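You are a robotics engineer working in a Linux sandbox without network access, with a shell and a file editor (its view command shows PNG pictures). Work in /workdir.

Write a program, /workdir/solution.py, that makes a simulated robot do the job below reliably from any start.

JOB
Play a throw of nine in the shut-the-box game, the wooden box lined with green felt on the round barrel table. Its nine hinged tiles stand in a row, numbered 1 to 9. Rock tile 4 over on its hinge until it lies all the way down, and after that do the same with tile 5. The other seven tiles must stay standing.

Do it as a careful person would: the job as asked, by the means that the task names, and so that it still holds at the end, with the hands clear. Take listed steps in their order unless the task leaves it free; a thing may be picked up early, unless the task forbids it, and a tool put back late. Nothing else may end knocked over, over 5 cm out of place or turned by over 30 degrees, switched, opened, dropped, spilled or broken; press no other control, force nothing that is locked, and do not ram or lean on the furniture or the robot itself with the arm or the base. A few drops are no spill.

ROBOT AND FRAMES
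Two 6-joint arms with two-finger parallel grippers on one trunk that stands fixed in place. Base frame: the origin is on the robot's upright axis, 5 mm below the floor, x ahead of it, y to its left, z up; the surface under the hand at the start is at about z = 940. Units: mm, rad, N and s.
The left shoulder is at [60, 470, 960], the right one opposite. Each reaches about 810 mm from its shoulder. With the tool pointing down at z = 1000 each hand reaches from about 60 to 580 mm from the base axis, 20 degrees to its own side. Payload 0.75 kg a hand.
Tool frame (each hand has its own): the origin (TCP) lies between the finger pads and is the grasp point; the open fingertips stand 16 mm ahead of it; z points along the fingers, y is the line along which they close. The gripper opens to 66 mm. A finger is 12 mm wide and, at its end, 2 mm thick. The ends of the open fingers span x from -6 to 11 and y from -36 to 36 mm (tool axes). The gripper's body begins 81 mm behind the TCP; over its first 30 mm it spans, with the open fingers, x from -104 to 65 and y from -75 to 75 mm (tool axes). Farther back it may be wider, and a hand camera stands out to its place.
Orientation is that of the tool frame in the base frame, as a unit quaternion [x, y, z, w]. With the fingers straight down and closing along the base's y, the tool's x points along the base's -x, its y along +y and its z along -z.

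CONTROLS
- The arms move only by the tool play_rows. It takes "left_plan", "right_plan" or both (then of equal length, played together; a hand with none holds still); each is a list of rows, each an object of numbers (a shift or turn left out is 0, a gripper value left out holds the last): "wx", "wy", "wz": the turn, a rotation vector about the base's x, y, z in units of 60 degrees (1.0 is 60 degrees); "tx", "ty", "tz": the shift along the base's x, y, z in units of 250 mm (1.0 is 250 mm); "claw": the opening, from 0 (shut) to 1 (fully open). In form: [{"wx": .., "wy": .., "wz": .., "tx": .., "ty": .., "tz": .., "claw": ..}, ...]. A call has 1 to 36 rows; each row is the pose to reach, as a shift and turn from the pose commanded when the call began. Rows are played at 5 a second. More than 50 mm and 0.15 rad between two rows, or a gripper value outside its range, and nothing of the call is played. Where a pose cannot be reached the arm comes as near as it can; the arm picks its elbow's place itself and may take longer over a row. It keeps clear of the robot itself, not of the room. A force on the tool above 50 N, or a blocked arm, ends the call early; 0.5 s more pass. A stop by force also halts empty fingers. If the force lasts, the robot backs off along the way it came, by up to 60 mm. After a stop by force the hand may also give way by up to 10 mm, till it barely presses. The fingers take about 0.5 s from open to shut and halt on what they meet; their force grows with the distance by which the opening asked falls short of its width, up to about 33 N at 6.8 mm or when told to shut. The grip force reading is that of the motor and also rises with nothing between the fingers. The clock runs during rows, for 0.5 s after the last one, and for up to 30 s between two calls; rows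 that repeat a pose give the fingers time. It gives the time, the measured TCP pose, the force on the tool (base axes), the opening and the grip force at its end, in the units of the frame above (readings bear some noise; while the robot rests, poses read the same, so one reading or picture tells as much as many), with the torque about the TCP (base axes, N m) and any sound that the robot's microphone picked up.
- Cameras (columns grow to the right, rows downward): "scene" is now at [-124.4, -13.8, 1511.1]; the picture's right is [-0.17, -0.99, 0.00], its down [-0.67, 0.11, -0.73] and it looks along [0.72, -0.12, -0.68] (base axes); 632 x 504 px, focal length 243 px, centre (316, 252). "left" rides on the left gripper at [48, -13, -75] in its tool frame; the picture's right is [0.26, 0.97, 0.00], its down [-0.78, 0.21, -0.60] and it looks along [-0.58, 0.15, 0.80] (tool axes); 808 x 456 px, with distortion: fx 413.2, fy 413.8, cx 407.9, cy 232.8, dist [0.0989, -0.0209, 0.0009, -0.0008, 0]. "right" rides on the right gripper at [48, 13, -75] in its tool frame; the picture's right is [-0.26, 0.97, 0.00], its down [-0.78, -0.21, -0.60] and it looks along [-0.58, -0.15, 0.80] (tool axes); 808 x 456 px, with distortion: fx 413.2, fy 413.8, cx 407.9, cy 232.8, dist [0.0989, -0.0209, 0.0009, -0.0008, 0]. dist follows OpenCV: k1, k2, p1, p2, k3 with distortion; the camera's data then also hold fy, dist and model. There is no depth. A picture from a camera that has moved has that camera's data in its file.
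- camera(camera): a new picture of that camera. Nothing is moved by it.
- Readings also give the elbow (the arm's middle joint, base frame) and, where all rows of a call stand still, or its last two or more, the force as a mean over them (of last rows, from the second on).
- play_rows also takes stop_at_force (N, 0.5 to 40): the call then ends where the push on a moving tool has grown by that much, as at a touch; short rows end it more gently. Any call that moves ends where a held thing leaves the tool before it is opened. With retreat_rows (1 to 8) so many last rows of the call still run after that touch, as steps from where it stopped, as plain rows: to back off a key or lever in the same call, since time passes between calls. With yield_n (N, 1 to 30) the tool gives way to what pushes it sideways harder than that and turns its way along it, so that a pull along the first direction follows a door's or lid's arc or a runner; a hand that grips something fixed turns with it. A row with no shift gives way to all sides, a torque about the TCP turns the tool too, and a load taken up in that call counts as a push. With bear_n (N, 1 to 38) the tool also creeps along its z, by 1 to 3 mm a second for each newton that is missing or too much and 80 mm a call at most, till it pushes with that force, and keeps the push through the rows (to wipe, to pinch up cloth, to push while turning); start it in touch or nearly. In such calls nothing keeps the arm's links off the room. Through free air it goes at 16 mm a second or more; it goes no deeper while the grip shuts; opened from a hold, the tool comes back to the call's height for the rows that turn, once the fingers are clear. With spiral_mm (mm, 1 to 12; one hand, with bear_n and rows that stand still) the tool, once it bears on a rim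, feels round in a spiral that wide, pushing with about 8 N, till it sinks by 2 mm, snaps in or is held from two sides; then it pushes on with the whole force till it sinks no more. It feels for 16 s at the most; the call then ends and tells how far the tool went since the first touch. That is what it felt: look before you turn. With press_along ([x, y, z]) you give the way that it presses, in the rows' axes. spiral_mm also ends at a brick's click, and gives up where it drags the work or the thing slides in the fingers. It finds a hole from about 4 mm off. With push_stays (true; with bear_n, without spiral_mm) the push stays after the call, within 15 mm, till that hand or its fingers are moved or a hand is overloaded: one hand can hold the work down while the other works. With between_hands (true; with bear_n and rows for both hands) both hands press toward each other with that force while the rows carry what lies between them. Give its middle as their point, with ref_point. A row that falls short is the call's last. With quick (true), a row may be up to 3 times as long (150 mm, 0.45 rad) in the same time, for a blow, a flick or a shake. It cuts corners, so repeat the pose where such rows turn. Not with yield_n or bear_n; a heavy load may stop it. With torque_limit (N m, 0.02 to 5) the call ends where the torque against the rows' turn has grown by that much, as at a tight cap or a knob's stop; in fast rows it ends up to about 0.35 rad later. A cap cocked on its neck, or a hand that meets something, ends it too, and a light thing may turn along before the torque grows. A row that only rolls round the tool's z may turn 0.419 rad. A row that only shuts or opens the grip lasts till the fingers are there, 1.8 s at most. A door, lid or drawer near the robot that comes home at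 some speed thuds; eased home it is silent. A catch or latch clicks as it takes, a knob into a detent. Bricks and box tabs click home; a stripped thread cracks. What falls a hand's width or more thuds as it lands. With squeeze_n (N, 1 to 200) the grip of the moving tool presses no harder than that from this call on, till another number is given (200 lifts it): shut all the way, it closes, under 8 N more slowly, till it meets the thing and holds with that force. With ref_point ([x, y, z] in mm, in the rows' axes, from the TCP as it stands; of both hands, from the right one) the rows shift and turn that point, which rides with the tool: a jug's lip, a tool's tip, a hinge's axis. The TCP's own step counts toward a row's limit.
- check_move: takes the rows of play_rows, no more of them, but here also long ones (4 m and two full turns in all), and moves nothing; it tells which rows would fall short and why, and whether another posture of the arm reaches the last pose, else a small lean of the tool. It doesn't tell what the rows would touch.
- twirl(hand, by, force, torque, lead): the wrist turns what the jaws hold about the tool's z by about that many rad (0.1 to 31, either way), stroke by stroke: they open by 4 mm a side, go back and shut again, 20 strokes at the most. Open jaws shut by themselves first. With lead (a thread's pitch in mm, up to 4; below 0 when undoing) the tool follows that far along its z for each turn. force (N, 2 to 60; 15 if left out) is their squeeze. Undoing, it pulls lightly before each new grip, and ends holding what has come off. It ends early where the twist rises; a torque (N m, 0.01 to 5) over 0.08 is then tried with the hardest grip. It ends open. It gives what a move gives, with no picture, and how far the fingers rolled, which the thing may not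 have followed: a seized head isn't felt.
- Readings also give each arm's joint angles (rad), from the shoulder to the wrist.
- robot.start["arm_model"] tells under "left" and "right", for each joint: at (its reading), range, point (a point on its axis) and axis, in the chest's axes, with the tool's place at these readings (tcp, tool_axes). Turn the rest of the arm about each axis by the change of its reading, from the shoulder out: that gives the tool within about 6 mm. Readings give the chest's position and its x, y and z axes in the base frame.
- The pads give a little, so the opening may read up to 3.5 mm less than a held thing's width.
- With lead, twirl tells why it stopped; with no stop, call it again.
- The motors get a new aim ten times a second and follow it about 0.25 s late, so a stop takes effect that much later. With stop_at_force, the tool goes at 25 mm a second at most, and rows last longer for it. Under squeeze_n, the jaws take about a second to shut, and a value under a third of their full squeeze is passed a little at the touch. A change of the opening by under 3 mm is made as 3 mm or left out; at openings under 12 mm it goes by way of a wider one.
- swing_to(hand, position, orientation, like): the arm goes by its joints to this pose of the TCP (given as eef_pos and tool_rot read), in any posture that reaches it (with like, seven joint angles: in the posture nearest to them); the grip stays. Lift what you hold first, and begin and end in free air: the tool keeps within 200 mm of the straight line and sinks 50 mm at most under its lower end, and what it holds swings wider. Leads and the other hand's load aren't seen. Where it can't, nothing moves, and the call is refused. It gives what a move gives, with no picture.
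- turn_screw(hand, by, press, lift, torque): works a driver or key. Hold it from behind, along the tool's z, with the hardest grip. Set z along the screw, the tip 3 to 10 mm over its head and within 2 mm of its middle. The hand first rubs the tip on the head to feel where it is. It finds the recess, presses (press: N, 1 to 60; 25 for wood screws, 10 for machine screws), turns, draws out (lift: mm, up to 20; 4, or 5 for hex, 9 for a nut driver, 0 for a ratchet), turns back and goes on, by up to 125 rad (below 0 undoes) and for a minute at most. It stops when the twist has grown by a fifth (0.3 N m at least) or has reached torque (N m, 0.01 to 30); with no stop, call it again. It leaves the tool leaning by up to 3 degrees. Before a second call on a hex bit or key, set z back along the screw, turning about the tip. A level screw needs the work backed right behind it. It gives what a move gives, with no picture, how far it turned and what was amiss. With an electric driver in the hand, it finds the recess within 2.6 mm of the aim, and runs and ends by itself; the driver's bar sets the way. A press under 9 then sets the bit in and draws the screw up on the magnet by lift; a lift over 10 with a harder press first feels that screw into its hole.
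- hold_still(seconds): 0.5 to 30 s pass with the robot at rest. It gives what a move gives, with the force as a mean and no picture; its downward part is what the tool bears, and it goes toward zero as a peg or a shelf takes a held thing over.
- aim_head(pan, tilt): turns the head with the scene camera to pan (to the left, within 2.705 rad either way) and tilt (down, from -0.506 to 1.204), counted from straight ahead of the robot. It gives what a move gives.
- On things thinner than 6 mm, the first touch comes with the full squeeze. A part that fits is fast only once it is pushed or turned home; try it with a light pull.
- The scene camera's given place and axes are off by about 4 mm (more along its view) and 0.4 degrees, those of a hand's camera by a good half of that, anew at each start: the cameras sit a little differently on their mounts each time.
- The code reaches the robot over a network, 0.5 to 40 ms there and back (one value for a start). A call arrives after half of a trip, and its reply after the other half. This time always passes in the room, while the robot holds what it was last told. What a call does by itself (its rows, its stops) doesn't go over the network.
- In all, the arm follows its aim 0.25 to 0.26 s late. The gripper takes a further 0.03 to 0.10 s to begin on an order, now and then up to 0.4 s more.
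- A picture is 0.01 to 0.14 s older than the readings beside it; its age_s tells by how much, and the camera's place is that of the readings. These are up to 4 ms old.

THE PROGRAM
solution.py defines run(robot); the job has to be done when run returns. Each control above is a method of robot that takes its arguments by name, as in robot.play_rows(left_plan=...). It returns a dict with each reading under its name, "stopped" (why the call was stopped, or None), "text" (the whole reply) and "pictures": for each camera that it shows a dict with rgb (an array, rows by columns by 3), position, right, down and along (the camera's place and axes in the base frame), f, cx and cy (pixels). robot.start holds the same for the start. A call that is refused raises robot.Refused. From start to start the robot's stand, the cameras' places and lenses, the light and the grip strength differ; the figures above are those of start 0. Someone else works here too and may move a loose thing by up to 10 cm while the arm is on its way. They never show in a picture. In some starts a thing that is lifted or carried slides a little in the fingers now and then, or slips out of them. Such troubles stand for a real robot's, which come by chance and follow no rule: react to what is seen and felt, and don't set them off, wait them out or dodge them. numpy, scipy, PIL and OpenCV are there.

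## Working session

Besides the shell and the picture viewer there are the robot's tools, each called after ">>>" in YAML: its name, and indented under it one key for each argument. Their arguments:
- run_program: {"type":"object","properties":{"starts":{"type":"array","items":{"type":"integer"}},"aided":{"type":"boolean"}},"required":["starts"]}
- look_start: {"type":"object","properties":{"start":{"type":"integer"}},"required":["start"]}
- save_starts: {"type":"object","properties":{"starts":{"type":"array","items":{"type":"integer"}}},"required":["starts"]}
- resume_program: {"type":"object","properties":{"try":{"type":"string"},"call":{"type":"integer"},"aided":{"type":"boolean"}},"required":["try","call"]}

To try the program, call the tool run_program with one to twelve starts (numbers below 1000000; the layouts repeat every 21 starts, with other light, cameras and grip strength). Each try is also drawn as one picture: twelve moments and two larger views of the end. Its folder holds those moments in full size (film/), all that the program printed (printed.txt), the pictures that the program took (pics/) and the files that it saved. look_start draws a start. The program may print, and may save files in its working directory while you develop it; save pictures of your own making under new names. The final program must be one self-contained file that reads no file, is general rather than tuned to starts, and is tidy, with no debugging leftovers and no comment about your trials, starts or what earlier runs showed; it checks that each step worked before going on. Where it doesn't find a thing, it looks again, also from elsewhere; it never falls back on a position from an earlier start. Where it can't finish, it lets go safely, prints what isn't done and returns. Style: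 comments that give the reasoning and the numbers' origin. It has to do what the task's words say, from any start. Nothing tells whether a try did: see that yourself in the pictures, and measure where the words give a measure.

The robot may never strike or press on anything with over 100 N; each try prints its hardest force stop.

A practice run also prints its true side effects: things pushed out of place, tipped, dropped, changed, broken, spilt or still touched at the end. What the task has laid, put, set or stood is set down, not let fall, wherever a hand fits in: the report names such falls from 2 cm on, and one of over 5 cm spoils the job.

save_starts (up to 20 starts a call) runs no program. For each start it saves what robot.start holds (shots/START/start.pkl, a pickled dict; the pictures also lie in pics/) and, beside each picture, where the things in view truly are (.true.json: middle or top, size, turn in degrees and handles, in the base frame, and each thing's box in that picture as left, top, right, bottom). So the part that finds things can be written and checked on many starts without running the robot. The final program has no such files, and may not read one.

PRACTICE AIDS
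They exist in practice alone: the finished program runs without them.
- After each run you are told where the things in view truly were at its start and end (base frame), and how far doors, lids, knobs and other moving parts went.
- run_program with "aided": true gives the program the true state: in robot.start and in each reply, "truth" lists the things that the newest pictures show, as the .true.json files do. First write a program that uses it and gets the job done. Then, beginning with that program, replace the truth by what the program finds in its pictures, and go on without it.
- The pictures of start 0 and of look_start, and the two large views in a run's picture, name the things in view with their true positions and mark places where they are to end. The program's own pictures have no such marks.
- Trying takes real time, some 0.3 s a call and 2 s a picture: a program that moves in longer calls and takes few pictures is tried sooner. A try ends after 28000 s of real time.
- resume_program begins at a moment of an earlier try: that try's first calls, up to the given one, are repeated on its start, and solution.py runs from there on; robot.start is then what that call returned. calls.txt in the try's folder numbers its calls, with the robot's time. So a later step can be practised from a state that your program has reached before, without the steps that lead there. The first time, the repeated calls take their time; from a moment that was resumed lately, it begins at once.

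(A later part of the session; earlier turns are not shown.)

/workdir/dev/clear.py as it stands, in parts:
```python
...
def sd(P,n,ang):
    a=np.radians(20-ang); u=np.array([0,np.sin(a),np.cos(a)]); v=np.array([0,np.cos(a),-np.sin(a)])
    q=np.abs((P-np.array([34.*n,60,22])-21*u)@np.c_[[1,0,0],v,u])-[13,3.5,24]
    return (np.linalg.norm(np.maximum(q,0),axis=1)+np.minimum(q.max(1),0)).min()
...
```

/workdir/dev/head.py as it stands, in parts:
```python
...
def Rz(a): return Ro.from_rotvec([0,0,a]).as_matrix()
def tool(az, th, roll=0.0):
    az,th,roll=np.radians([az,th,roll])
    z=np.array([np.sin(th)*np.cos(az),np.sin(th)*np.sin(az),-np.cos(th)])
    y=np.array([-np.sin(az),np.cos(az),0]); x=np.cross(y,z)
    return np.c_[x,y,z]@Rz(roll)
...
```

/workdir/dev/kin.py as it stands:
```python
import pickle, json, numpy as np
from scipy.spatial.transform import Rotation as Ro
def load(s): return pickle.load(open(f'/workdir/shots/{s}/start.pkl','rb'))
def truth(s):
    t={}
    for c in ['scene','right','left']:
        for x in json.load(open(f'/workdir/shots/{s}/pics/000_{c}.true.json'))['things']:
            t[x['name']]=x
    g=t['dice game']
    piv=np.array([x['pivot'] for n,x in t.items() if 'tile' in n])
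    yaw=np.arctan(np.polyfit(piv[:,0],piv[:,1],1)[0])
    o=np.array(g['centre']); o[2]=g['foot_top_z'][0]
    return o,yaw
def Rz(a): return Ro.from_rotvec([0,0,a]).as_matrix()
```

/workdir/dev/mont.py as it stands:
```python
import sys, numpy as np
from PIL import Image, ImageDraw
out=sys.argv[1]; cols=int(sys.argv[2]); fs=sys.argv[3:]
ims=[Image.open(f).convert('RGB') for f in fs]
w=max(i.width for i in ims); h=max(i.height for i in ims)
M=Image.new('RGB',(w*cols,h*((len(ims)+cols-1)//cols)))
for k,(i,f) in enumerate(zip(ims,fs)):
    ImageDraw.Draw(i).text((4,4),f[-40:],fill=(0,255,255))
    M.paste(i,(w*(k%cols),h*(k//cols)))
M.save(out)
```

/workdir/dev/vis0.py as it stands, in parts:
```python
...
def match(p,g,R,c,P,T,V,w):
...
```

View /tmp/m2.png

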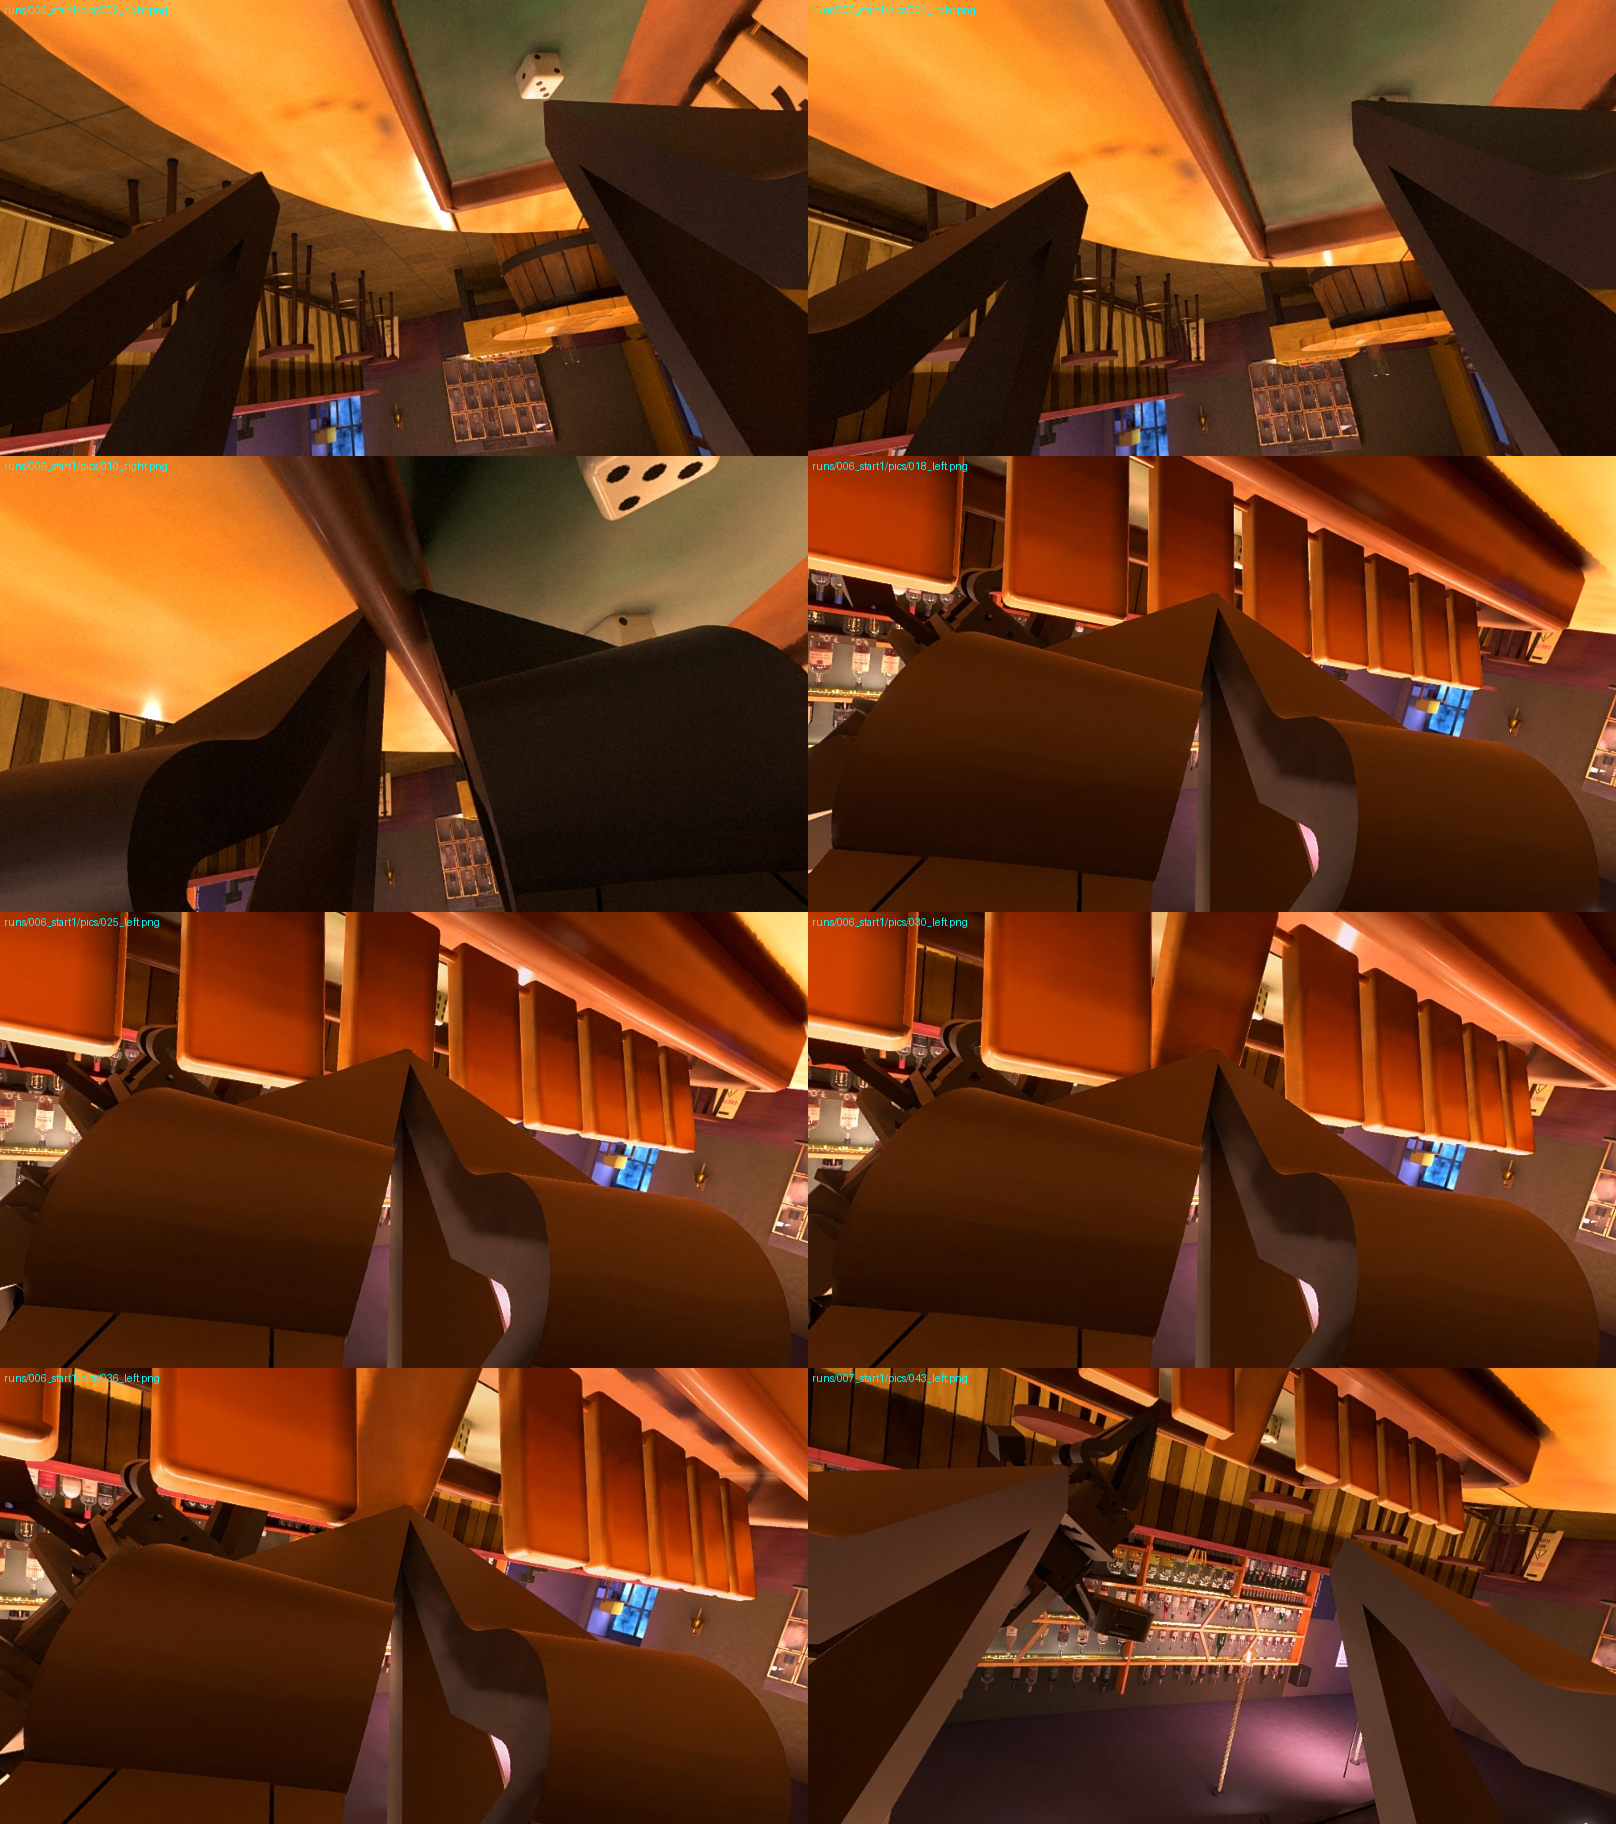

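```bash
cd /workdir; cat > dev/reach.py <<'E'
import sys; sys.path.insert(0,'/workdir/dev')
from kin import *
from head import tool
def thmin(sh,p,az,lim=590):
    for th in range(0,90):
        if np.linalg.norm(p-215*tool(az,th)[:,2]-sh)<=lim: return th
    return 99
SR=np.array([60,-470,960.]);SL=np.array([60,470,960.])
for s in range(19):
    o,yaw=truth(s); B=Rz(yaw); W=lambda *p:o+B@np.array(p,float)
    rad=lambda sh,p:np.degrees(np.arctan2(*(p-sh)[1::-1]))
    out=[]
    for p in (W(-30,86,56),W(4,86,56),W(-30,52,62),W(4,40,58)):
        az=rad(SR,p); out.append((round(az),thmin(SR,p,az)))
    for p in (W(-29,35,60),W(0,25,55)):
        az=rad(SL,p); out.append((round(az),thmin(SL,p,az),thmin(SL,p,az-10)))
    out.append(thmin(SR,W(-20,-95,15),np.degrees(yaw)))
    t={}
    for c in ['scene','right','left']:
        for x in json.load(open(f'/workdir/shots/{s}/pics/000_{c}.true.json'))['things']:
            if 'tile' not in x['name'] and x['name']!='dice game': t[(x['name'],tuple(x['centre']))]=(B.T@(np.array(x['centre'])-o)).round()[:2]
    print(s,o.round(),round(np.degrees(yaw),1),out)
    print('      ',[(k[0][:6],int(v[0]),int(v[1])) for k,v in t.items()])
E
python3 dev/reach.py; cat runs/003_start1/printed.txt | cut -c1-200 | tail -30
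```

```text
0 [ 594. -132.  940.] -5.4 [(40, 34), (38, 40), (38, 28), (35, 32), (-48, 61, 63), (-47, 74, 77), 4]
       [('die', -39, -51), ('cork c', -191, 319), ('die', 50, -30)]
1 [614. -75. 939.] 2.6 [(43, 44), (41, 52), (41, 39), (38, 44), (-44, 52, 53), (-43, 61, 62), 19]
       [('cork c', -190, 321), ('die', -40, -49)]
2 [611. -64. 927.] 0.9 [(43, 45), (42, 53), (41, 40), (39, 45), (-44, 48, 49), (-43, 56, 57), 18]
       [('cork c', -190, 320), ('die', -40, -49), ('die', 51, -30)]
3 [573. -28. 935.] 6.5 [(48, 44), (46, 51), (46, 38), (43, 43), (-44, 34, 35), (-43, 41, 41), 17]
       [('cork c', -191, 320), ('die', -40, -51), ('die', 50, -30), ('table ', 49, 370)]
4 [563. -93. 927.] -4.6 [(44, 33), (42, 39), (42, 27), (39, 31), (-48, 44, 45), (-47, 52, 53), 0]
       [('cork c', -190, 320), ('die', -40, -49), ('die', 50, -30), ('table ', 50, 370)]
5 [523. -54. 930.] -3.7 [(49, 33), (47, 39), (47, 27), (44, 30), (-48, 30, 30), (-47, 37, 37), 0]
       [('cork c', -190, 319), ('die', -40, -50), ('die', 50, -30), ('table ', 50, 370)]
6 [ 581. -125.  940.] -3.7 [(41, 32), (39, 38), (39, 26), (36, 30), (-48, 56, 58), (-47, 66, 68), 2]
       [('cork c', -191, 319), ('die', -40, -50), ('die', 50, -30), ('table ', 49, 371)]
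7 [632. -42. 943.] 3.8 [(44, 55), (42, 64), (42, 49), (39, 55), (-42, 49, 50), (-40, 58, 59), 29]
       [('cork c', -190, 320), ('die', -40, -49)]
8 [560. -32. 927.] 0.3 [(48, 42), (46, 49), (46, 36), (43, 40), (-45, 32, 32), (-44, 39, 39), 11]
       [('cork c', -190, 319), ('die', -39, -51), ('table ', 49, 370), ('die', 50, -30)]
9 [551. -74. 928.] -1.9 [(46, 33), (44, 39), (44, 28), (41, 31), (-48, 38, 39), (-47, 45, 46), 1]
       [('cork c', -191, 319), ('die', -40, -50), ('die', 50, -30), ('table ', 49, 370)]
10 [553.  -9. 942.] 0.4 [(50, 47), (48, 54), (48, 41), (45, 44), (-44, 28, 29), (-43, 35, 35), 16]
       [('cork c', -190, 319), ('die', -40, -50), ('die', 50, -30), ('table ', 50, 370)]
11 [601. -40. 941.] 2.0 [(45, 49), (44, 57), (43, 43), (41, 48), (-43, 42, 43), (-42, 50, 51), 22]
       [('cork c', -189, 320), ('die', -40, -51), ('die', 50, -31)]
12 [547. -81. 933.] -6.3 [(46, 33), (43, 39), (44, 27), (41, 30), (-48, 40, 40), (-47, 47, 48), 0]
       [('cork c', -190, 320), ('die', -41, -50), ('die', 50, -30), ('table ', 50, 370)]
13 [ 590. -113.  926.] -6.2 [(41, 35), (39, 41), (39, 29), (36, 33), (-47, 54, 55), (-46, 64, 66), 3]
       [('cork c', -190, 320), ('die', -40, -50), ('die', 50, -30)]
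14 [554.  -2. 928.] 5.1 [(50, 46), (48, 53), (48, 40), (46, 44), (-44, 26, 26), (-42, 32, 32), 17]
       [('cork c', -190, 319), ('die', -40, -51), ('die', 51, -31), ('table ', 50, 369)]
15 [620. -63. 935.] 3.4 [(43, 47), (41, 55), (41, 42), (39, 47), (-43, 50, 51), (-42, 59, 60), 22]
       [('cork c', -191, 320), ('die', -40, -50)]
16 [ 619. -110.  940.] -1.3 [(40, 41), (38, 48), (38, 36), (35, 40), (-46, 62, 63), (-45, 74, 77), 14]
       [('cork c', -190, 320), ('die', -41, -50), ('die', 50, -31)]
17 [596. -66. 935.] -0.6 [(44, 43), (42, 50), (42, 38), (39, 42), (-45, 46, 47), (-44, 54, 55), 15]
       [('cork c', -190, 320), ('die', -40, -50), ('die', 50, -30)]
18 [ 556. -119.  944.] -5.5 [(43, 29), (41, 35), (41, 24), (38, 27), (-50, 50, 51), (-49, 59, 60), 0]
       [('cork c', -190, 320), ('die', -39, -50), ('die', 50, -30), ('table ', 51, 371)]
[614. -75. 939.] 2.598194147349843
right cmd [ 480.9 -146.2 1092.9] err [-2.2 -0.5  4. ] rot [0.6 0.4 0.2] F [3.0, 2.8, 8.3] stop None q [0.635, 0.248, 0.0, 1.211, 0.066, 1.162, -0.108] []
pic 0 right a {'four': -0.0, 'five': -0.0, 'one': -0.0, 'two': -0.0, 'three': -0.0, 'six': -0.0, 'seven': -0.0, 'eight': -0.0, 'nine': -0.0}
right cmd [ 518.6 -115.2 1072.1] err [-3.  -2.7 -1.5] rot [0.1 1.2 0.5] F [-15.9, -11.5, -7.0] stop None q [0.632, 0.374, 0.0, 1.134, 0.087, 1.044, -0.127] []
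pic 1 right b {'four': -0.0, 'five': -0.0, 'two': -0.0, 'one': -0.0, 'three': -0.0, 'six': -0.0, 'seven': -0.0, 'eight': -0.0, 'nine': -0.0}
right cmd [ 545.5  -64.6 1051.3] err [-3.  -4.4 -2.6] rot [0.1 1.5 0.5] F [-17.5, -15.2, -6.6] stop None q [0.675, 0.527, 0.0, 0.995, 0.07, 0.942, -0.084] []
pic 2 right c {'four': -0.0, 'five': -0.0, 'three': -0.0, 'two': -0.0, 'one': -0.0, 'six': -0.0, 'seven': -0.0, 'eight': -0.0, 'nine': -0.0}
right cmd [ 581.4 -106.  1051.3] err [-1.2 -2.8 -4.4] rot [0.2 1.3 0.6] F [-28.1, -14.3, -11.1] stop None q [0.463, 0.719, 0.0, 0.672, 0.499, 1.265, -0.792] []
pic 3 right d {'four': -0.0, 'five': -0.0, 'three': -0.0, 'two': -0.0, 'six': -0.0, 'one': -0.0, 'seven': -0.0, 'eight': -0.0, 'nine': -0.0}
right cmd [ 533.   -57.  1038.2] err [  1.7  -2.2 -22.6] rot [-0.9  2.3  0.6] F [18.6, 13.5, 2.9] stop None q [0.7, 0.426, 0.0, 1.388, 0.106, 0.412, -0.113] []
pic 4 right e {'four': -0.0, 'five': -0.0, 'two': -0.0, 'three': -0.0, 'one': -0.0, 'six': -0.0, 'seven': -0.0, 'eight': -0.0, 'nine': -0.0}
right cmd [ 533.   -57.  1038.2] err [  1.3  -2.4 -22.5] rot [-1.   2.1  0.6] F [13.4, 10.3, -0.9] stop None q [0.702, 0.424, 0.0, 1.391, 0.103, 0.412, -0.11] []
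pic 5 right f {'four': -0.0, 'five': -0.0, 'two': -0.0, 'three': -0.0, 'one': -0.0, 'six': -0.0, 'seven': -0.0, 'eight': -0.0, 'nine': -0.0}
left cmd [ 490.5   96.9 1062.1] err [-1.6  1.   3.7] rot [-0.5  0.6 -0.7] F [1.6, -3.2, 7.5] stop None q [0.667, 0.339, 0.0, 1.213, 0.161, 0.998, -0.258] []
pic 6 left g {'four': -0.0, 'five': -0.0, 'two': -0.0, 'three': -0.0, 'one': -0.0, 'six': -0.0, 'seven': -0.0, 'eight': -0.0, 'nine': -0.0}
right cmd [ 570.2    4.8 1033.2] err [-2.2 -5.6 -5.6] rot [-0.   1.   0.5] F [-19.3, -19.3, -6.3] stop None q [0.744, 0.654, 0.0, 0.974, 0.01, 0.565, 0.0] []
pic 7 right h {'four': -0.0, 'five': -0.0, 'three': -0.0, 'two': -0.0, 'one': -0.0, 'six': -0.0, 'seven': -0.0, 'eight': -0.0, 'nine': -0.0}
pic 8 left h {'four': -0.0, 'five': -0.0, 'three': -0.0, 'two': -0.0, 'one': -0.0, 'six': -0.0, 'seven': -0.0, 'eight': -0.0, 'nine': -0.0}
pic 9 scene h {'four': -0.0, 'five': -0.0, 'three': -0.0, 'two': -0.0, 'one': -0.0, 'six': -0.0, 'seven': -0.0, 'eight': -0.0, 'nine': -0.0}
```

```bash
cd /workdir; python3 dev/mont.py /tmp/m.png 3 $(for s in 2 3 4 5 7 9; do echo shots/$s/pics/000_right.png shots/$s/pics/000_left.png; done); python3 - <<'E'
import sys; sys.path.insert(0,'dev')
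from kin import *
np.set_printoptions(precision=3,suppress=True,linewidth=170)
for s in range(6):
    d=load(s)
    for h in ('right','left'):
        p=d['pictures'][h]; R=Ro.from_quat(d[h+'_tool_rot']).as_matrix()
        print(s,h,p['rgb'].shape,p['f'],p['fy'],p['cx'],p['cy'],p['dist'],R.T@(np.array(p['position'])-d[h+'_eef_pos']),R.T@p['along'],R.T@p['right'])
E
```

```text
0 right (456, 808, 3) 413.2 413.8 407.9 232.8 [ 0.099 -0.021  0.001 -0.001  0.   ] [ 48.777  12.    -75.208] [-0.577 -0.154  0.802] [-0.255  0.967  0.003]
0 left (456, 808, 3) 413.2 413.8 407.9 232.8 [ 0.099 -0.021  0.001 -0.001  0.   ] [ 47.334 -14.406 -75.424] [-0.577  0.152  0.803] [0.256 0.967 0.002]
1 right (456, 808, 3) 413.2 413.8 407.9 232.8 [ 0.099 -0.021  0.001 -0.001  0.   ] [ 49.053  11.644 -74.929] [-0.578 -0.152  0.801] [-0.256  0.967 -0.001]
1 left (456, 808, 3) 413.2 413.8 407.9 232.8 [ 0.099 -0.021  0.001 -0.001  0.   ] [ 47.307 -14.641 -75.774] [-0.578  0.153  0.801] [ 0.256  0.967 -0.001]
2 right (456, 808, 3) 413.2 413.8 407.9 232.8 [ 0.099 -0.021  0.001 -0.001  0.   ] [ 48.929  11.694 -75.303] [-0.578 -0.154  0.802] [-0.255  0.967  0.002]
2 left (456, 808, 3) 413.2 413.8 407.9 232.8 [ 0.099 -0.021  0.001 -0.001  0.   ] [ 47.204 -14.394 -75.403] [-0.578  0.152  0.802] [0.257 0.966 0.001]
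3 right (456, 808, 3) 413.2 413.8 407.9 232.8 [ 0.099 -0.021  0.001 -0.001  0.   ] [ 48.531  11.436 -75.677] [-0.576 -0.152  0.803] [-0.256  0.967 -0.002]
3 left (456, 808, 3) 413.2 413.8 407.9 232.8 [ 0.099 -0.021  0.001 -0.001  0.   ] [ 47.172 -14.787 -75.594] [-0.575  0.155  0.803] [ 0.257  0.966 -0.002]
4 right (456, 808, 3) 413.2 413.8 407.9 232.8 [ 0.099 -0.021  0.001 -0.001  0.   ] [ 48.601  11.699 -74.959] [-0.577 -0.152  0.803] [-0.256  0.967 -0.002]
4 left (456, 808, 3) 413.2 413.8 407.9 232.8 [ 0.099 -0.021  0.001 -0.001  0.   ] [ 46.933 -14.6   -75.733] [-0.576  0.154  0.803] [ 0.255  0.967 -0.002]
5 right (456, 808, 3) 413.2 413.8 407.9 232.8 [ 0.099 -0.021  0.001 -0.001  0.   ] [ 48.601  11.746 -75.327] [-0.576 -0.151  0.803] [-0.256  0.967 -0.002]
5 left (456, 808, 3) 413.2 413.8 407.9 232.8 [ 0.099 -0.021  0.001 -0.001  0.   ] [ 47.406 -14.394 -75.641] [-0.578  0.155  0.801] [ 0.255  0.967 -0.003]
```

View /tmp/m.png

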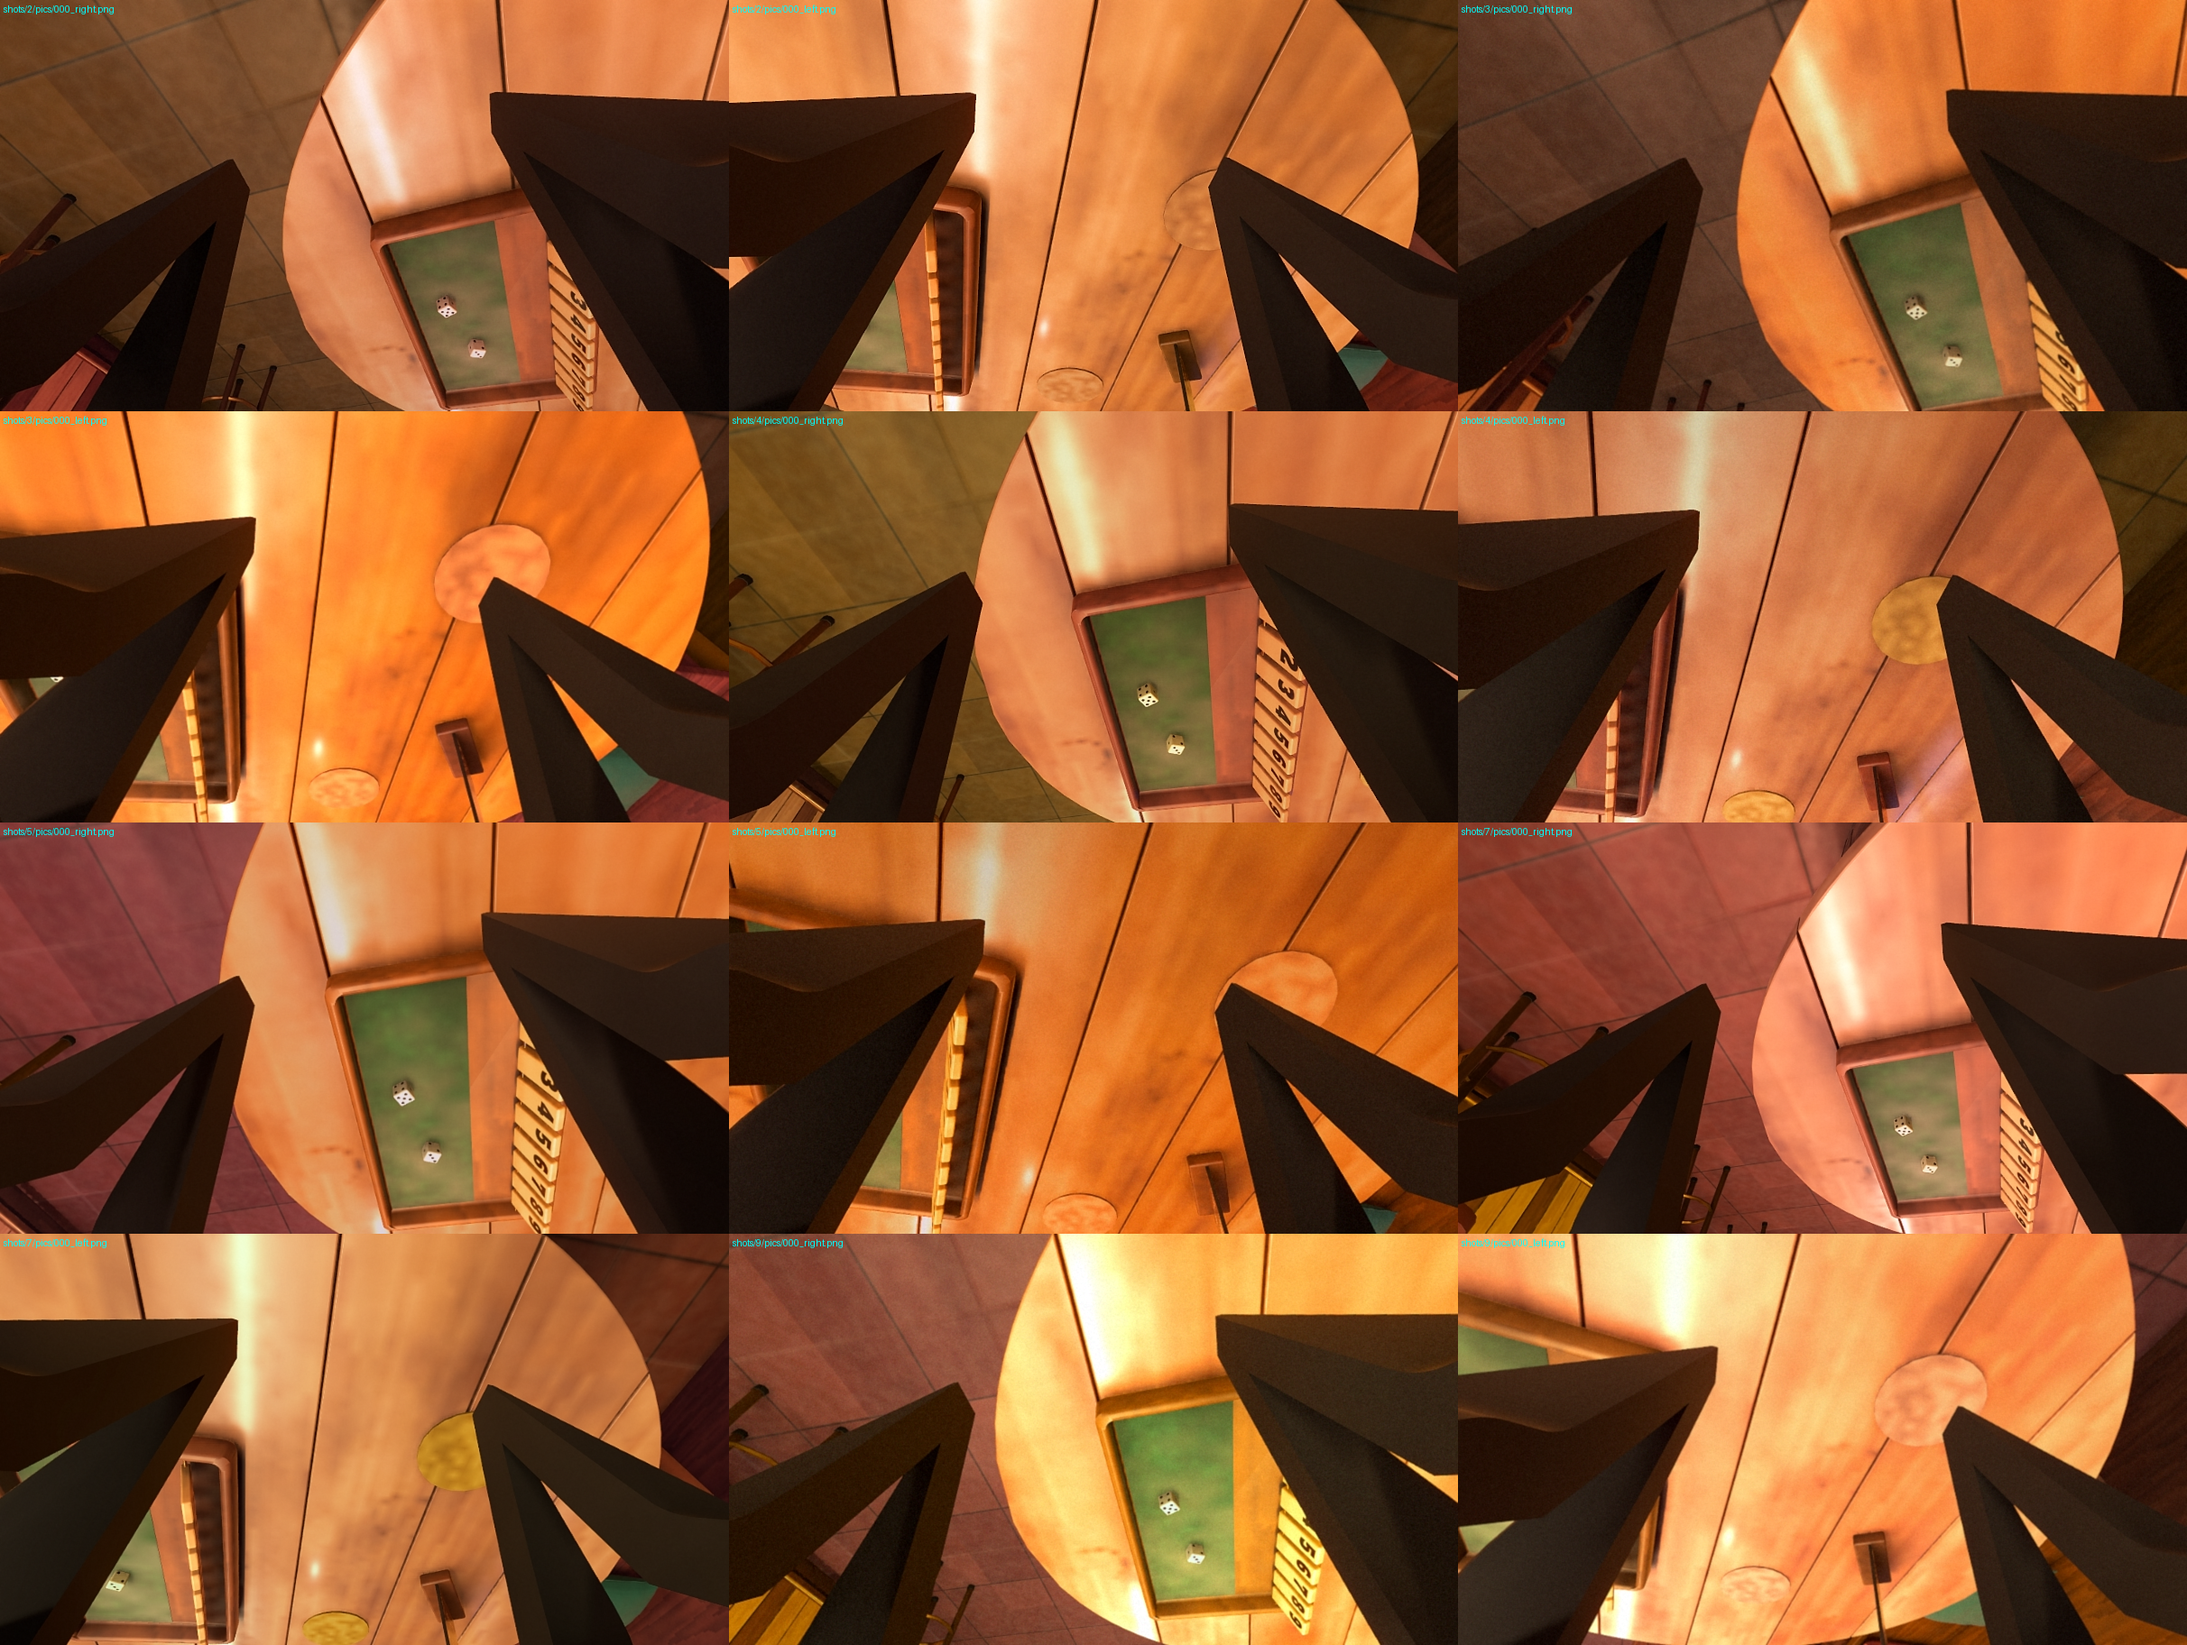

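```bash
cd /workdir; cat > dev/fr.py <<'E'
import sys,re; sys.path.insert(0,'/workdir/dev')
from kin import *
np.set_printoptions(precision=2,suppress=True,linewidth=170)
d=load(1); print(json.dumps(d['arm_model']['right'])); print([k for k in d])
def jac(m,q):
    R=np.eye(3);t=np.zeros(3);A=[];P=[]
    for j,a in zip(m['joints'],q):
        ax=R@np.array(j['axis']);p=R@np.array(j['point'])+t;A.append(ax);P.append(p)
        T=Ro.from_rotvec(ax*(a-j['at'])).as_matrix();R=T@R;t=T@(t-p)+p
    tcp=R@np.array(m['tcp'])+t
    return np.array([np.r_[np.cross(a,tcp-p),a] for a,p in zip(A,P)]).T,tcp
for run in ('003','004','006','007'):
  last={h:np.array(d[h+'_joint angles']) for h in('left','right')}
  print(run)
  for l in open(f'/workdir/runs/{run}_start1/printed.txt'):
    m=re.match(r'(left|right) cmd \[(.*?)\] err \[(.*?)\] rot \[(.*?)\] F.*q \[(.*?)\]',l)
    if not m: continue
    h=m[1];c,e,r=[np.array(m[i].split(),float) for i in(2,3,4)];q=np.array(m[5].split(','),float)
    J,tcp=jac(d['arm_model'][h],q);k=[0,1,3,4,5,6]
    eq=-np.linalg.solve(J[:,k],np.r_[e,np.radians(r)])
    print(h[0],'dq',np.degrees(q-last[h])[k].round(1),'lead',np.degrees(eq).round(2));last[h]=q
E
python3 dev/fr.py
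```

```text
{"at": [1.0383, 0.19408, 0.0, 0.93689, 0.00175, 2.02301, 1.03463], "range": [[-3.05433, 3.05433], [-1.81514, 1.22173], [0.0, 0.0], [0.03491, 3.10669], [-3.05433, 3.05433], [-1.8326, 2.19911], [-3.05433, 3.05433]], "point": [[60.0, -470.0, -48.1], [60.0, -470.0, 0.0], [60.0, -470.0, 0.0], [119.0, -369.8, 282.9], [210.9, -213.9, 368.0], [256.8, -135.9, 410.6], [256.0, -137.0, 305.9]], "axis": [[0.0, 0.0, 1.0], [-0.8616, 0.5076, 0.0], [0.0, 0.0, 0.0], [-0.8616, 0.5076, 0.0], [0.4593, 0.7796, 0.4257], [-0.862, 0.507, 0.0016], [-0.0077, -0.01, -0.9999]], "slides": [false, false, false, false, false, false, false], "tcp": [255.4, -137.9, 210.9], "tool_axes": [[-1.0, -0.0037, 0.0069], [-0.0038, 0.9999, -0.0099], [-0.0069, -0.01, -0.9999]]}
['stopped', 'text', 't', 'left_eef_pos', 'left_tool_rot', 'left_wrist_force', 'left_wrist_torque', 'left_grip_width', 'left_grip_force', 'left_joint angles', 'left_elbow', 'right_eef_pos', 'right_tool_rot', 'right_wrist_force', 'right_wrist_torque', 'right_grip_width', 'right_grip_force', 'right_joint angles', 'right_elbow', 'chest position', 'chest axes', 'head pan, tilt', 'pictures', 'arm_model']
003Traceback (most recent call last):
  File "/workdir/dev/fr.py", line 19, in <module>
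    J,tcp=jac(d['arm_model'][h],q);k=[0,1,3,4,5,6]
          ~~~^^^^^^^^^^^^^^^^^^^^^
  File "/workdir/dev/fr.py", line 7, in jac
    for j,a in zip(m['joints'],q):
                   ~^^^^^^^^^^
KeyError: 'joints'
```

```bash
cd /workdir; python3 - <<'E'
s=open('dev/fr.py').read()
s=s.replace("""    for j,a in zip(m['joints'],q):
        ax=R@np.array(j['axis']);p=R@np.array(j['point'])+t;A.append(ax);P.append(p)
        T=Ro.from_rotvec(ax*(a-j['at'])).as_matrix();R=T@R;t=T@(t-p)+p""","""    for ax,p,at,a in zip(m['axis'],m['point'],m['at'],q):
        ax=R@np.array(ax);p=R@np.array(p)+t;A.append(ax);P.append(p)
        T=Ro.from_rotvec(ax*(a-at)).as_matrix();R=T@R;t=T@(t-p)+p""").replace("print(json.dumps(d['arm_model']['right'])); print([k for k in d])","").replace("linewidth=170","linewidth=170,formatter={'float':lambda x:'%6.2f'%x}")
open('dev/fr.py','w').write(s)
E
python3 dev/fr.py
```

```text
003
r dq [-23.10   3.10  15.70   3.70 -49.30 -65.50] lead [  0.22   0.37   0.19  -0.89  -0.55   0.32]
r dq [ -0.20   7.20  -4.40   1.20  -6.80  -1.10] lead [  0.45   0.29  -0.44  -1.33  -0.83   0.96]
r dq [  2.50   8.80  -8.00  -1.00  -5.80   2.50] lead [  0.62   0.52  -0.95  -1.81  -0.75   1.26]
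r dq [-12.10  11.00 -18.50  24.60  18.50 -40.60] lead [  0.53  -0.32  -0.18  -1.13  -0.97   0.61]
r dq [ 13.60 -16.80  41.00 -22.50 -48.90  38.90] lead [  0.75  -1.75  -0.37  -3.80  -0.37   3.66]
r dq [  0.10  -0.10   0.20  -0.20   0.00   0.20] lead [  0.68  -1.64  -0.59  -3.42  -0.17   3.44]
l dq [-21.50   4.80  16.40   9.10 -55.90 -74.40] lead [  0.42   0.22   0.36  -1.41  -0.91   1.16]
r dq [  2.40  13.20 -23.90  -5.30   8.80   6.30] lead [  0.59   0.99  -2.42  -2.40   0.69   2.11]
004
r dq [-16.50  29.60  -3.50  -0.10 -81.00 -58.70] lead [  0.61   1.26  -2.93  -2.34   1.01   2.13]
r dq [  0.10   0.10   0.80  -0.10  -1.40   0.10] lead [  0.57   1.18  -1.94  -2.39   0.54   2.33]
r dq [ -0.10   0.10   1.10   0.00  -1.20   0.00] lead [  0.56   1.09  -1.79  -2.45   0.47   2.41]
r dq [  0.00  -1.00   4.30   0.10  -2.60  -0.40] lead [  0.20  -1.06  -0.40  -2.02   0.52   2.08]
r dq [ -0.30  -1.80   3.10   1.60  -1.30  -1.60] lead [ -0.24  -0.88  -0.68  -2.23   0.59   2.17]
r dq [ -0.60  -1.50   2.60   1.60  -1.00  -1.80] lead [ -0.47  -0.98  -0.45  -2.44   0.42   2.08]
r dq [ -1.00  -1.60   2.70   1.80  -1.00  -2.10] lead [ -0.36  -0.94  -0.35  -2.55   0.02   2.33]
r dq [ -0.80  -1.30   2.30   1.70  -0.80  -2.10] lead [ -0.36  -0.95  -0.32  -2.59  -0.04   2.40]
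r dq [ -1.00  -1.40   2.30   2.10  -0.90  -2.50] lead [ -0.28  -0.89  -0.47  -3.03   0.19   2.83]
r dq [ -0.90  -1.10   1.90   2.20  -0.70  -2.60] lead [ -0.33  -1.05  -0.16  -3.33  -0.05   3.04]
006
r dq [-24.10  19.40  -0.70 -15.70 -44.20 -25.20] lead [  0.13   0.97  -2.36  -0.90   1.05   0.17]
r dq [ -1.90   6.30  -1.70   0.10  -4.90  -0.70] lead [  0.29   0.82  -1.71  -0.77   0.56   0.71]
r dq [  0.00   0.00   0.00   0.00   0.00   0.00] lead [  0.29   0.82  -1.73  -0.77   0.57   0.70]
r dq [ -0.20   1.10   4.70  -0.70  -6.40   1.60] lead [  0.21   1.06  -1.43  -0.73   0.99   0.68]
r dq [ -0.30   0.00   0.00  -0.10   0.00  -0.20] lead [  0.47   1.06  -1.45  -0.69   0.98   0.98]
l dq [-29.30   3.00  22.50  26.70 -63.20 -98.30] lead [  0.43   0.14  -0.23  -1.13  -1.66   0.90]
l dq [ -0.60   3.40  12.60  40.00 -21.20 -39.80] lead [  0.62   0.42   0.36   0.17  -2.37   0.01]
l dq [  1.80   6.20  -6.90  -3.50  -1.10   4.80] lead [  0.85   0.39  -0.81  -1.02  -1.91   1.16]
l dq [  2.30   5.20  -8.40  -7.10  -0.40   8.70] lead [  0.71   0.11  -0.39  -0.97  -2.09   1.02]
l dq [  0.90   1.40  -2.20  -2.00  -0.20   2.50] lead [  0.67   0.03  -0.51  -1.47  -1.92   1.51]
l dq [  0.30   0.50  -0.90  -1.00  -0.10   1.20] lead [  0.78   0.09  -0.73  -2.08  -1.91   2.30]
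l dq [  0.40   0.70  -1.20  -1.20   0.00   1.40] lead [  0.89   0.12  -0.76  -1.85  -1.90   2.02]
l dq [  0.00   0.60  -0.70  -1.20  -0.10   1.30] lead [  1.25   0.23  -1.25  -2.04  -1.72   2.33]
l dq [  0.40   0.70  -1.40  -1.50   0.00   1.70] lead [  1.32   0.27  -1.11  -1.79  -1.68   2.22]
l dq [  0.30   0.60  -1.20  -1.10   0.00   1.40] lead [  1.35   0.41  -1.13  -1.57  -1.55   1.97]
l dq [  0.40   0.70  -1.20  -1.10   0.00   1.50] lead [  1.38   0.40  -1.29  -2.37  -1.52   2.63]
l dq [  0.30   0.80  -1.50  -1.40   0.10   1.50] lead [  1.55   0.46  -1.36  -2.42  -1.27   2.76]
l dq [  0.10   0.80  -1.50  -1.50   0.00   1.60] lead [  1.86   0.35  -0.98  -2.33  -1.38   2.78]
l dq [  0.20   0.60  -1.20  -1.20   0.00   1.30] lead [  2.05   0.63  -1.34  -2.34  -1.01   2.86]
l dq [  0.50   0.60  -1.50  -1.30   0.10   1.70] lead [  1.92   0.89  -1.57  -2.78  -0.68   3.17]
007
l dq [-20.90  22.50   6.00  36.50 -82.10 -101.50] lead [ -1.25  -3.58   2.01   0.47  -0.69  -0.82]
l dq [ -3.90 -19.70  28.70  16.60  -3.70 -19.60] lead [ -1.75  -2.22   0.59   0.36  -0.03  -0.74]
r dq [-26.50  26.90   2.30 -16.50 -55.50 -24.20] lead [ -0.08  -0.04  -0.09   0.09   0.09  -0.60]
r dq [  0.10   5.50 -29.70   2.20  23.10  -6.40] lead [ -0.13  -0.35   0.64  -0.16  -0.03  -0.66]
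r dq [ -2.10 -18.50  36.90  31.50 -23.80 -56.30] lead [ -0.10  -2.83   1.14  -0.30  -0.49  -0.81]
r dq [  7.80  -0.10   7.50 -12.70 -24.90  22.30] lead [ -0.07  -0.11   0.25  -0.32  -0.26  -0.40]
r dq [  0.70   5.50  -6.80  -1.20   1.50   1.60] lead [ -0.02  -0.11  -0.52  -0.18   0.17  -0.46]
r dq [  0.70   7.00  -9.70  -0.90   2.70   1.20] lead [ -0.05  -0.14  -0.77  -0.13   0.31  -0.51]
r dq [  0.00   0.10   2.00   0.00  -2.40   0.00] lead [ -0.17  -0.11  -0.06   0.07  -0.07  -0.89]
r dq [  0.00  -0.10   0.90   0.10  -1.40  -0.10] lead [ -0.22  -0.25   0.37  -0.06   0.20  -0.79]
r dq [  0.00  -0.30   0.90   0.10  -1.10  -0.40] lead [ -0.35  -0.28   0.58   0.45   0.69  -1.05]
r dq [ -0.80  -1.50   3.30   0.90  -1.80  -1.40] lead [ -0.13  -0.01   0.32   0.42   0.69  -0.85]
r dq [ -0.30  -0.50   1.30   0.40  -0.90  -0.50] lead [  0.05  -0.02   0.60   0.08   0.47  -0.52]
r dq [ -0.60  -0.50   2.30   0.90  -1.20  -1.10] lead [  0.30  -0.19   0.27  -0.31   0.31  -0.04]
r dq [  0.20   0.00   0.60   0.90  -0.10  -0.60] lead [ -0.15  -0.54   0.12  -0.52   0.43  -0.18]
r dq [ -0.50   0.00   0.90   1.70  -0.30  -1.80] lead [ -0.59  -1.11   0.15  -0.89   0.43  -0.10]
r dq [ -1.20  -0.10   0.40   1.30   0.00  -1.90] lead [ -0.38  -1.59   0.53  -0.74   0.32  -0.14]
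r dq [ -0.10  -0.80   1.90   0.30  -0.70  -0.30] lead [ -0.27  -1.37   0.06  -0.66   0.14  -0.16]
r dq [ -0.10   0.00   0.10   0.20  -0.30  -0.30] lead [ -0.24  -0.94   0.18  -0.61  -0.27  -0.22]
r dq [  0.00  -0.10   1.00   0.90  -2.30  -1.00] lead [ -0.26  -0.25   0.20  -0.79   0.59   0.03]
r dq [ -0.10  -0.30   1.20   0.70  -2.00  -0.80] lead [ -0.29   0.24   0.86  -0.55   0.46  -0.27]
r dq [  0.10   0.00  -7.50  -3.30  11.70   3.80] lead [ -0.25  -2.59  -0.41  -0.52   0.28  -0.23]
r dq [ -5.80  -8.80   0.70   9.80  23.20 -18.60] lead [ -0.09  -2.25  -0.18  -0.39  -0.06  -0.76]
```

```bash
cd /workdir; cat > dev/clear2.py <<'E'
import sys; sys.path.insert(0,'/workdir/dev')
from clear import *
F2=np.vstack([F,[(25,y,-s) for y in np.linspace(-26,26,14) for s in (63,70,80)]])
def ypos(Q,x,z,ang):
    y=100
    while sd(Q+[x,y,z],0,ang)>0 and y>0: y-=.5
    return y
for x0,n in ((4,4),(0,5)):
  for az in(-50,-55,-60,-70,-80):
    for th in(42,50,58,66,72):
        Q=F2@tool(az,th).T; out=[];ys=[]
        for ang,z in((0,52),(15,56),(30,60),(40,60),(50,59)):
            y=ypos(Q,x0,z,ang); ys.append(y)
            out.append(round(min(sd(Q+[x0,y,z],k,0) for k in((-1,-2,1) if n==4 else (-2,-3,1)))))
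        print(n,az,th,out,ys)
E
python3 dev/clear2.py
```

```text
4 -50 42 [11, 8, 7, 10, 12] [85.0, 74.5, 62.0, 53.0, 44.5]
4 -50 50 [11, 7, 4, 6, 7] [84.5, 73.5, 61.0, 52.5, 44.0]
4 -50 58 [12, 6, 0, 1, 2] [83.5, 73.0, 59.5, 51.5, 43.5]
4 -50 66 [13, 5, -2, -2, -3] [83.0, 72.0, 59.0, 51.0, 43.5]
4 -50 72 [13, 4, -3, -3, -3] [82.0, 71.0, 58.5, 51.0, 43.5]
4 -55 42 [11, 10, 8, 9, 12] [85.5, 74.5, 62.5, 53.5, 45.0]
4 -55 50 [11, 9, 5, 5, 7] [84.5, 74.0, 61.0, 52.5, 44.0]
4 -55 58 [12, 8, 1, 1, 2] [83.5, 73.0, 59.5, 51.5, 43.5]
4 -55 66 [13, 7, -1, -2, -2] [83.0, 72.0, 59.0, 51.0, 43.5]
4 -55 72 [14, 6, -2, -3, -3] [82.0, 71.0, 58.5, 51.0, 43.5]
4 -60 42 [11, 11, 9, 9, 11] [85.5, 75.0, 62.5, 53.5, 45.0]
4 -60 50 [12, 11, 6, 5, 7] [84.5, 74.0, 61.0, 52.5, 44.0]
4 -60 58 [12, 10, 3, 1, 2] [84.0, 73.0, 59.5, 51.5, 43.5]
4 -60 66 [13, 9, 1, -2, -2] [83.0, 72.0, 59.0, 51.0, 43.5]
4 -60 72 [14, 8, 0, -3, -3] [82.0, 71.0, 58.5, 50.5, 43.5]
4 -70 42 [12, 12, 12, 10, 10] [85.5, 75.0, 63.0, 53.5, 45.0]
4 -70 50 [13, 12, 9, 7, 6] [85.0, 74.5, 61.0, 52.5, 44.0]
4 -70 58 [13, 13, 6, 4, 1] [84.0, 73.0, 59.5, 51.5, 43.0]
4 -70 66 [14, 13, 6, 0, -2] [83.0, 72.0, 59.0, 50.5, 43.0]
4 -70 72 [14, 12, 5, 0, -2] [82.0, 71.0, 58.0, 50.5, 43.0]
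4 -80 42 [12, 12, 13, 12, 12] [85.5, 75.5, 63.0, 53.5, 44.0]
4 -80 50 [13, 13, 13, 11, 8] [85.0, 74.5, 61.0, 52.5, 43.5]
4 -80 58 [14, 13, 11, 8, 5] [84.0, 73.0, 59.5, 51.0, 43.0]
4 -80 66 [14, 13, 10, 7, 3] [83.0, 72.0, 58.5, 50.5, 43.0]
4 -80 72 [14, 13, 10, 6, 3] [82.0, 71.0, 58.0, 50.0, 43.0]
5 -50 42 [14, 14, 19, 22, 22] [85.0, 74.5, 62.0, 53.0, 44.5]
5 -50 50 [15, 15, 19, 16, 14] [84.5, 73.5, 61.0, 52.5, 44.0]
5 -50 58 [16, 16, 13, 10, 6] [83.5, 73.0, 59.5, 51.5, 43.5]
5 -50 66 [17, 17, 10, 4, -1] [83.0, 72.0, 59.0, 51.0, 43.5]
5 -50 72 [17, 17, 9, 3, -1] [82.0, 71.0, 58.5, 51.0, 43.5]
5 -55 42 [15, 15, 19, 22, 22] [85.5, 74.5, 62.5, 53.5, 45.0]
5 -55 50 [15, 15, 20, 19, 16] [84.5, 74.0, 61.0, 52.5, 44.0]
5 -55 58 [16, 16, 17, 13, 9] [83.5, 73.0, 59.5, 51.5, 43.5]
5 -55 66 [17, 17, 15, 9, 3] [83.0, 72.0, 59.0, 51.0, 43.5]
5 -55 72 [18, 18, 14, 8, 2] [82.0, 71.0, 58.5, 51.0, 43.5]
5 -60 42 [15, 15, 19, 21, 24] [85.5, 75.0, 62.5, 53.5, 45.0]
5 -60 50 [16, 16, 20, 21, 18] [84.5, 74.0, 61.0, 52.5, 44.0]
5 -60 58 [16, 17, 20, 17, 12] [84.0, 73.0, 59.5, 51.5, 43.5]
5 -60 66 [17, 17, 20, 14, 8] [83.0, 72.0, 59.0, 51.0, 43.5]
5 -60 72 [18, 18, 19, 13, 8] [82.0, 71.0, 58.5, 50.5, 43.5]
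5 -70 42 [16, 16, 18, 19, 20] [85.5, 75.0, 63.0, 53.5, 45.0]
5 -70 50 [17, 16, 18, 19, 20] [85.0, 74.5, 61.0, 52.5, 44.0]
5 -70 58 [17, 17, 19, 19, 19] [84.0, 73.0, 59.5, 51.5, 43.0]
5 -70 66 [18, 18, 19, 19, 19] [83.0, 72.0, 59.0, 50.5, 43.0]
5 -70 72 [18, 18, 19, 19, 19] [82.0, 71.0, 58.0, 50.5, 43.0]
5 -80 42 [16, 16, 17, 16, 16] [85.5, 75.5, 63.0, 53.5, 44.0]
5 -80 50 [17, 17, 16, 16, 15] [85.0, 74.5, 61.0, 52.5, 43.5]
5 -80 58 [17, 17, 16, 15, 14] [84.0, 73.0, 59.5, 51.0, 43.0]
5 -80 66 [18, 17, 16, 15, 13] [83.0, 72.0, 58.5, 50.5, 43.0]
5 -80 72 [18, 17, 15, 14, 13] [82.0, 71.0, 58.0, 50.0, 43.0]
```

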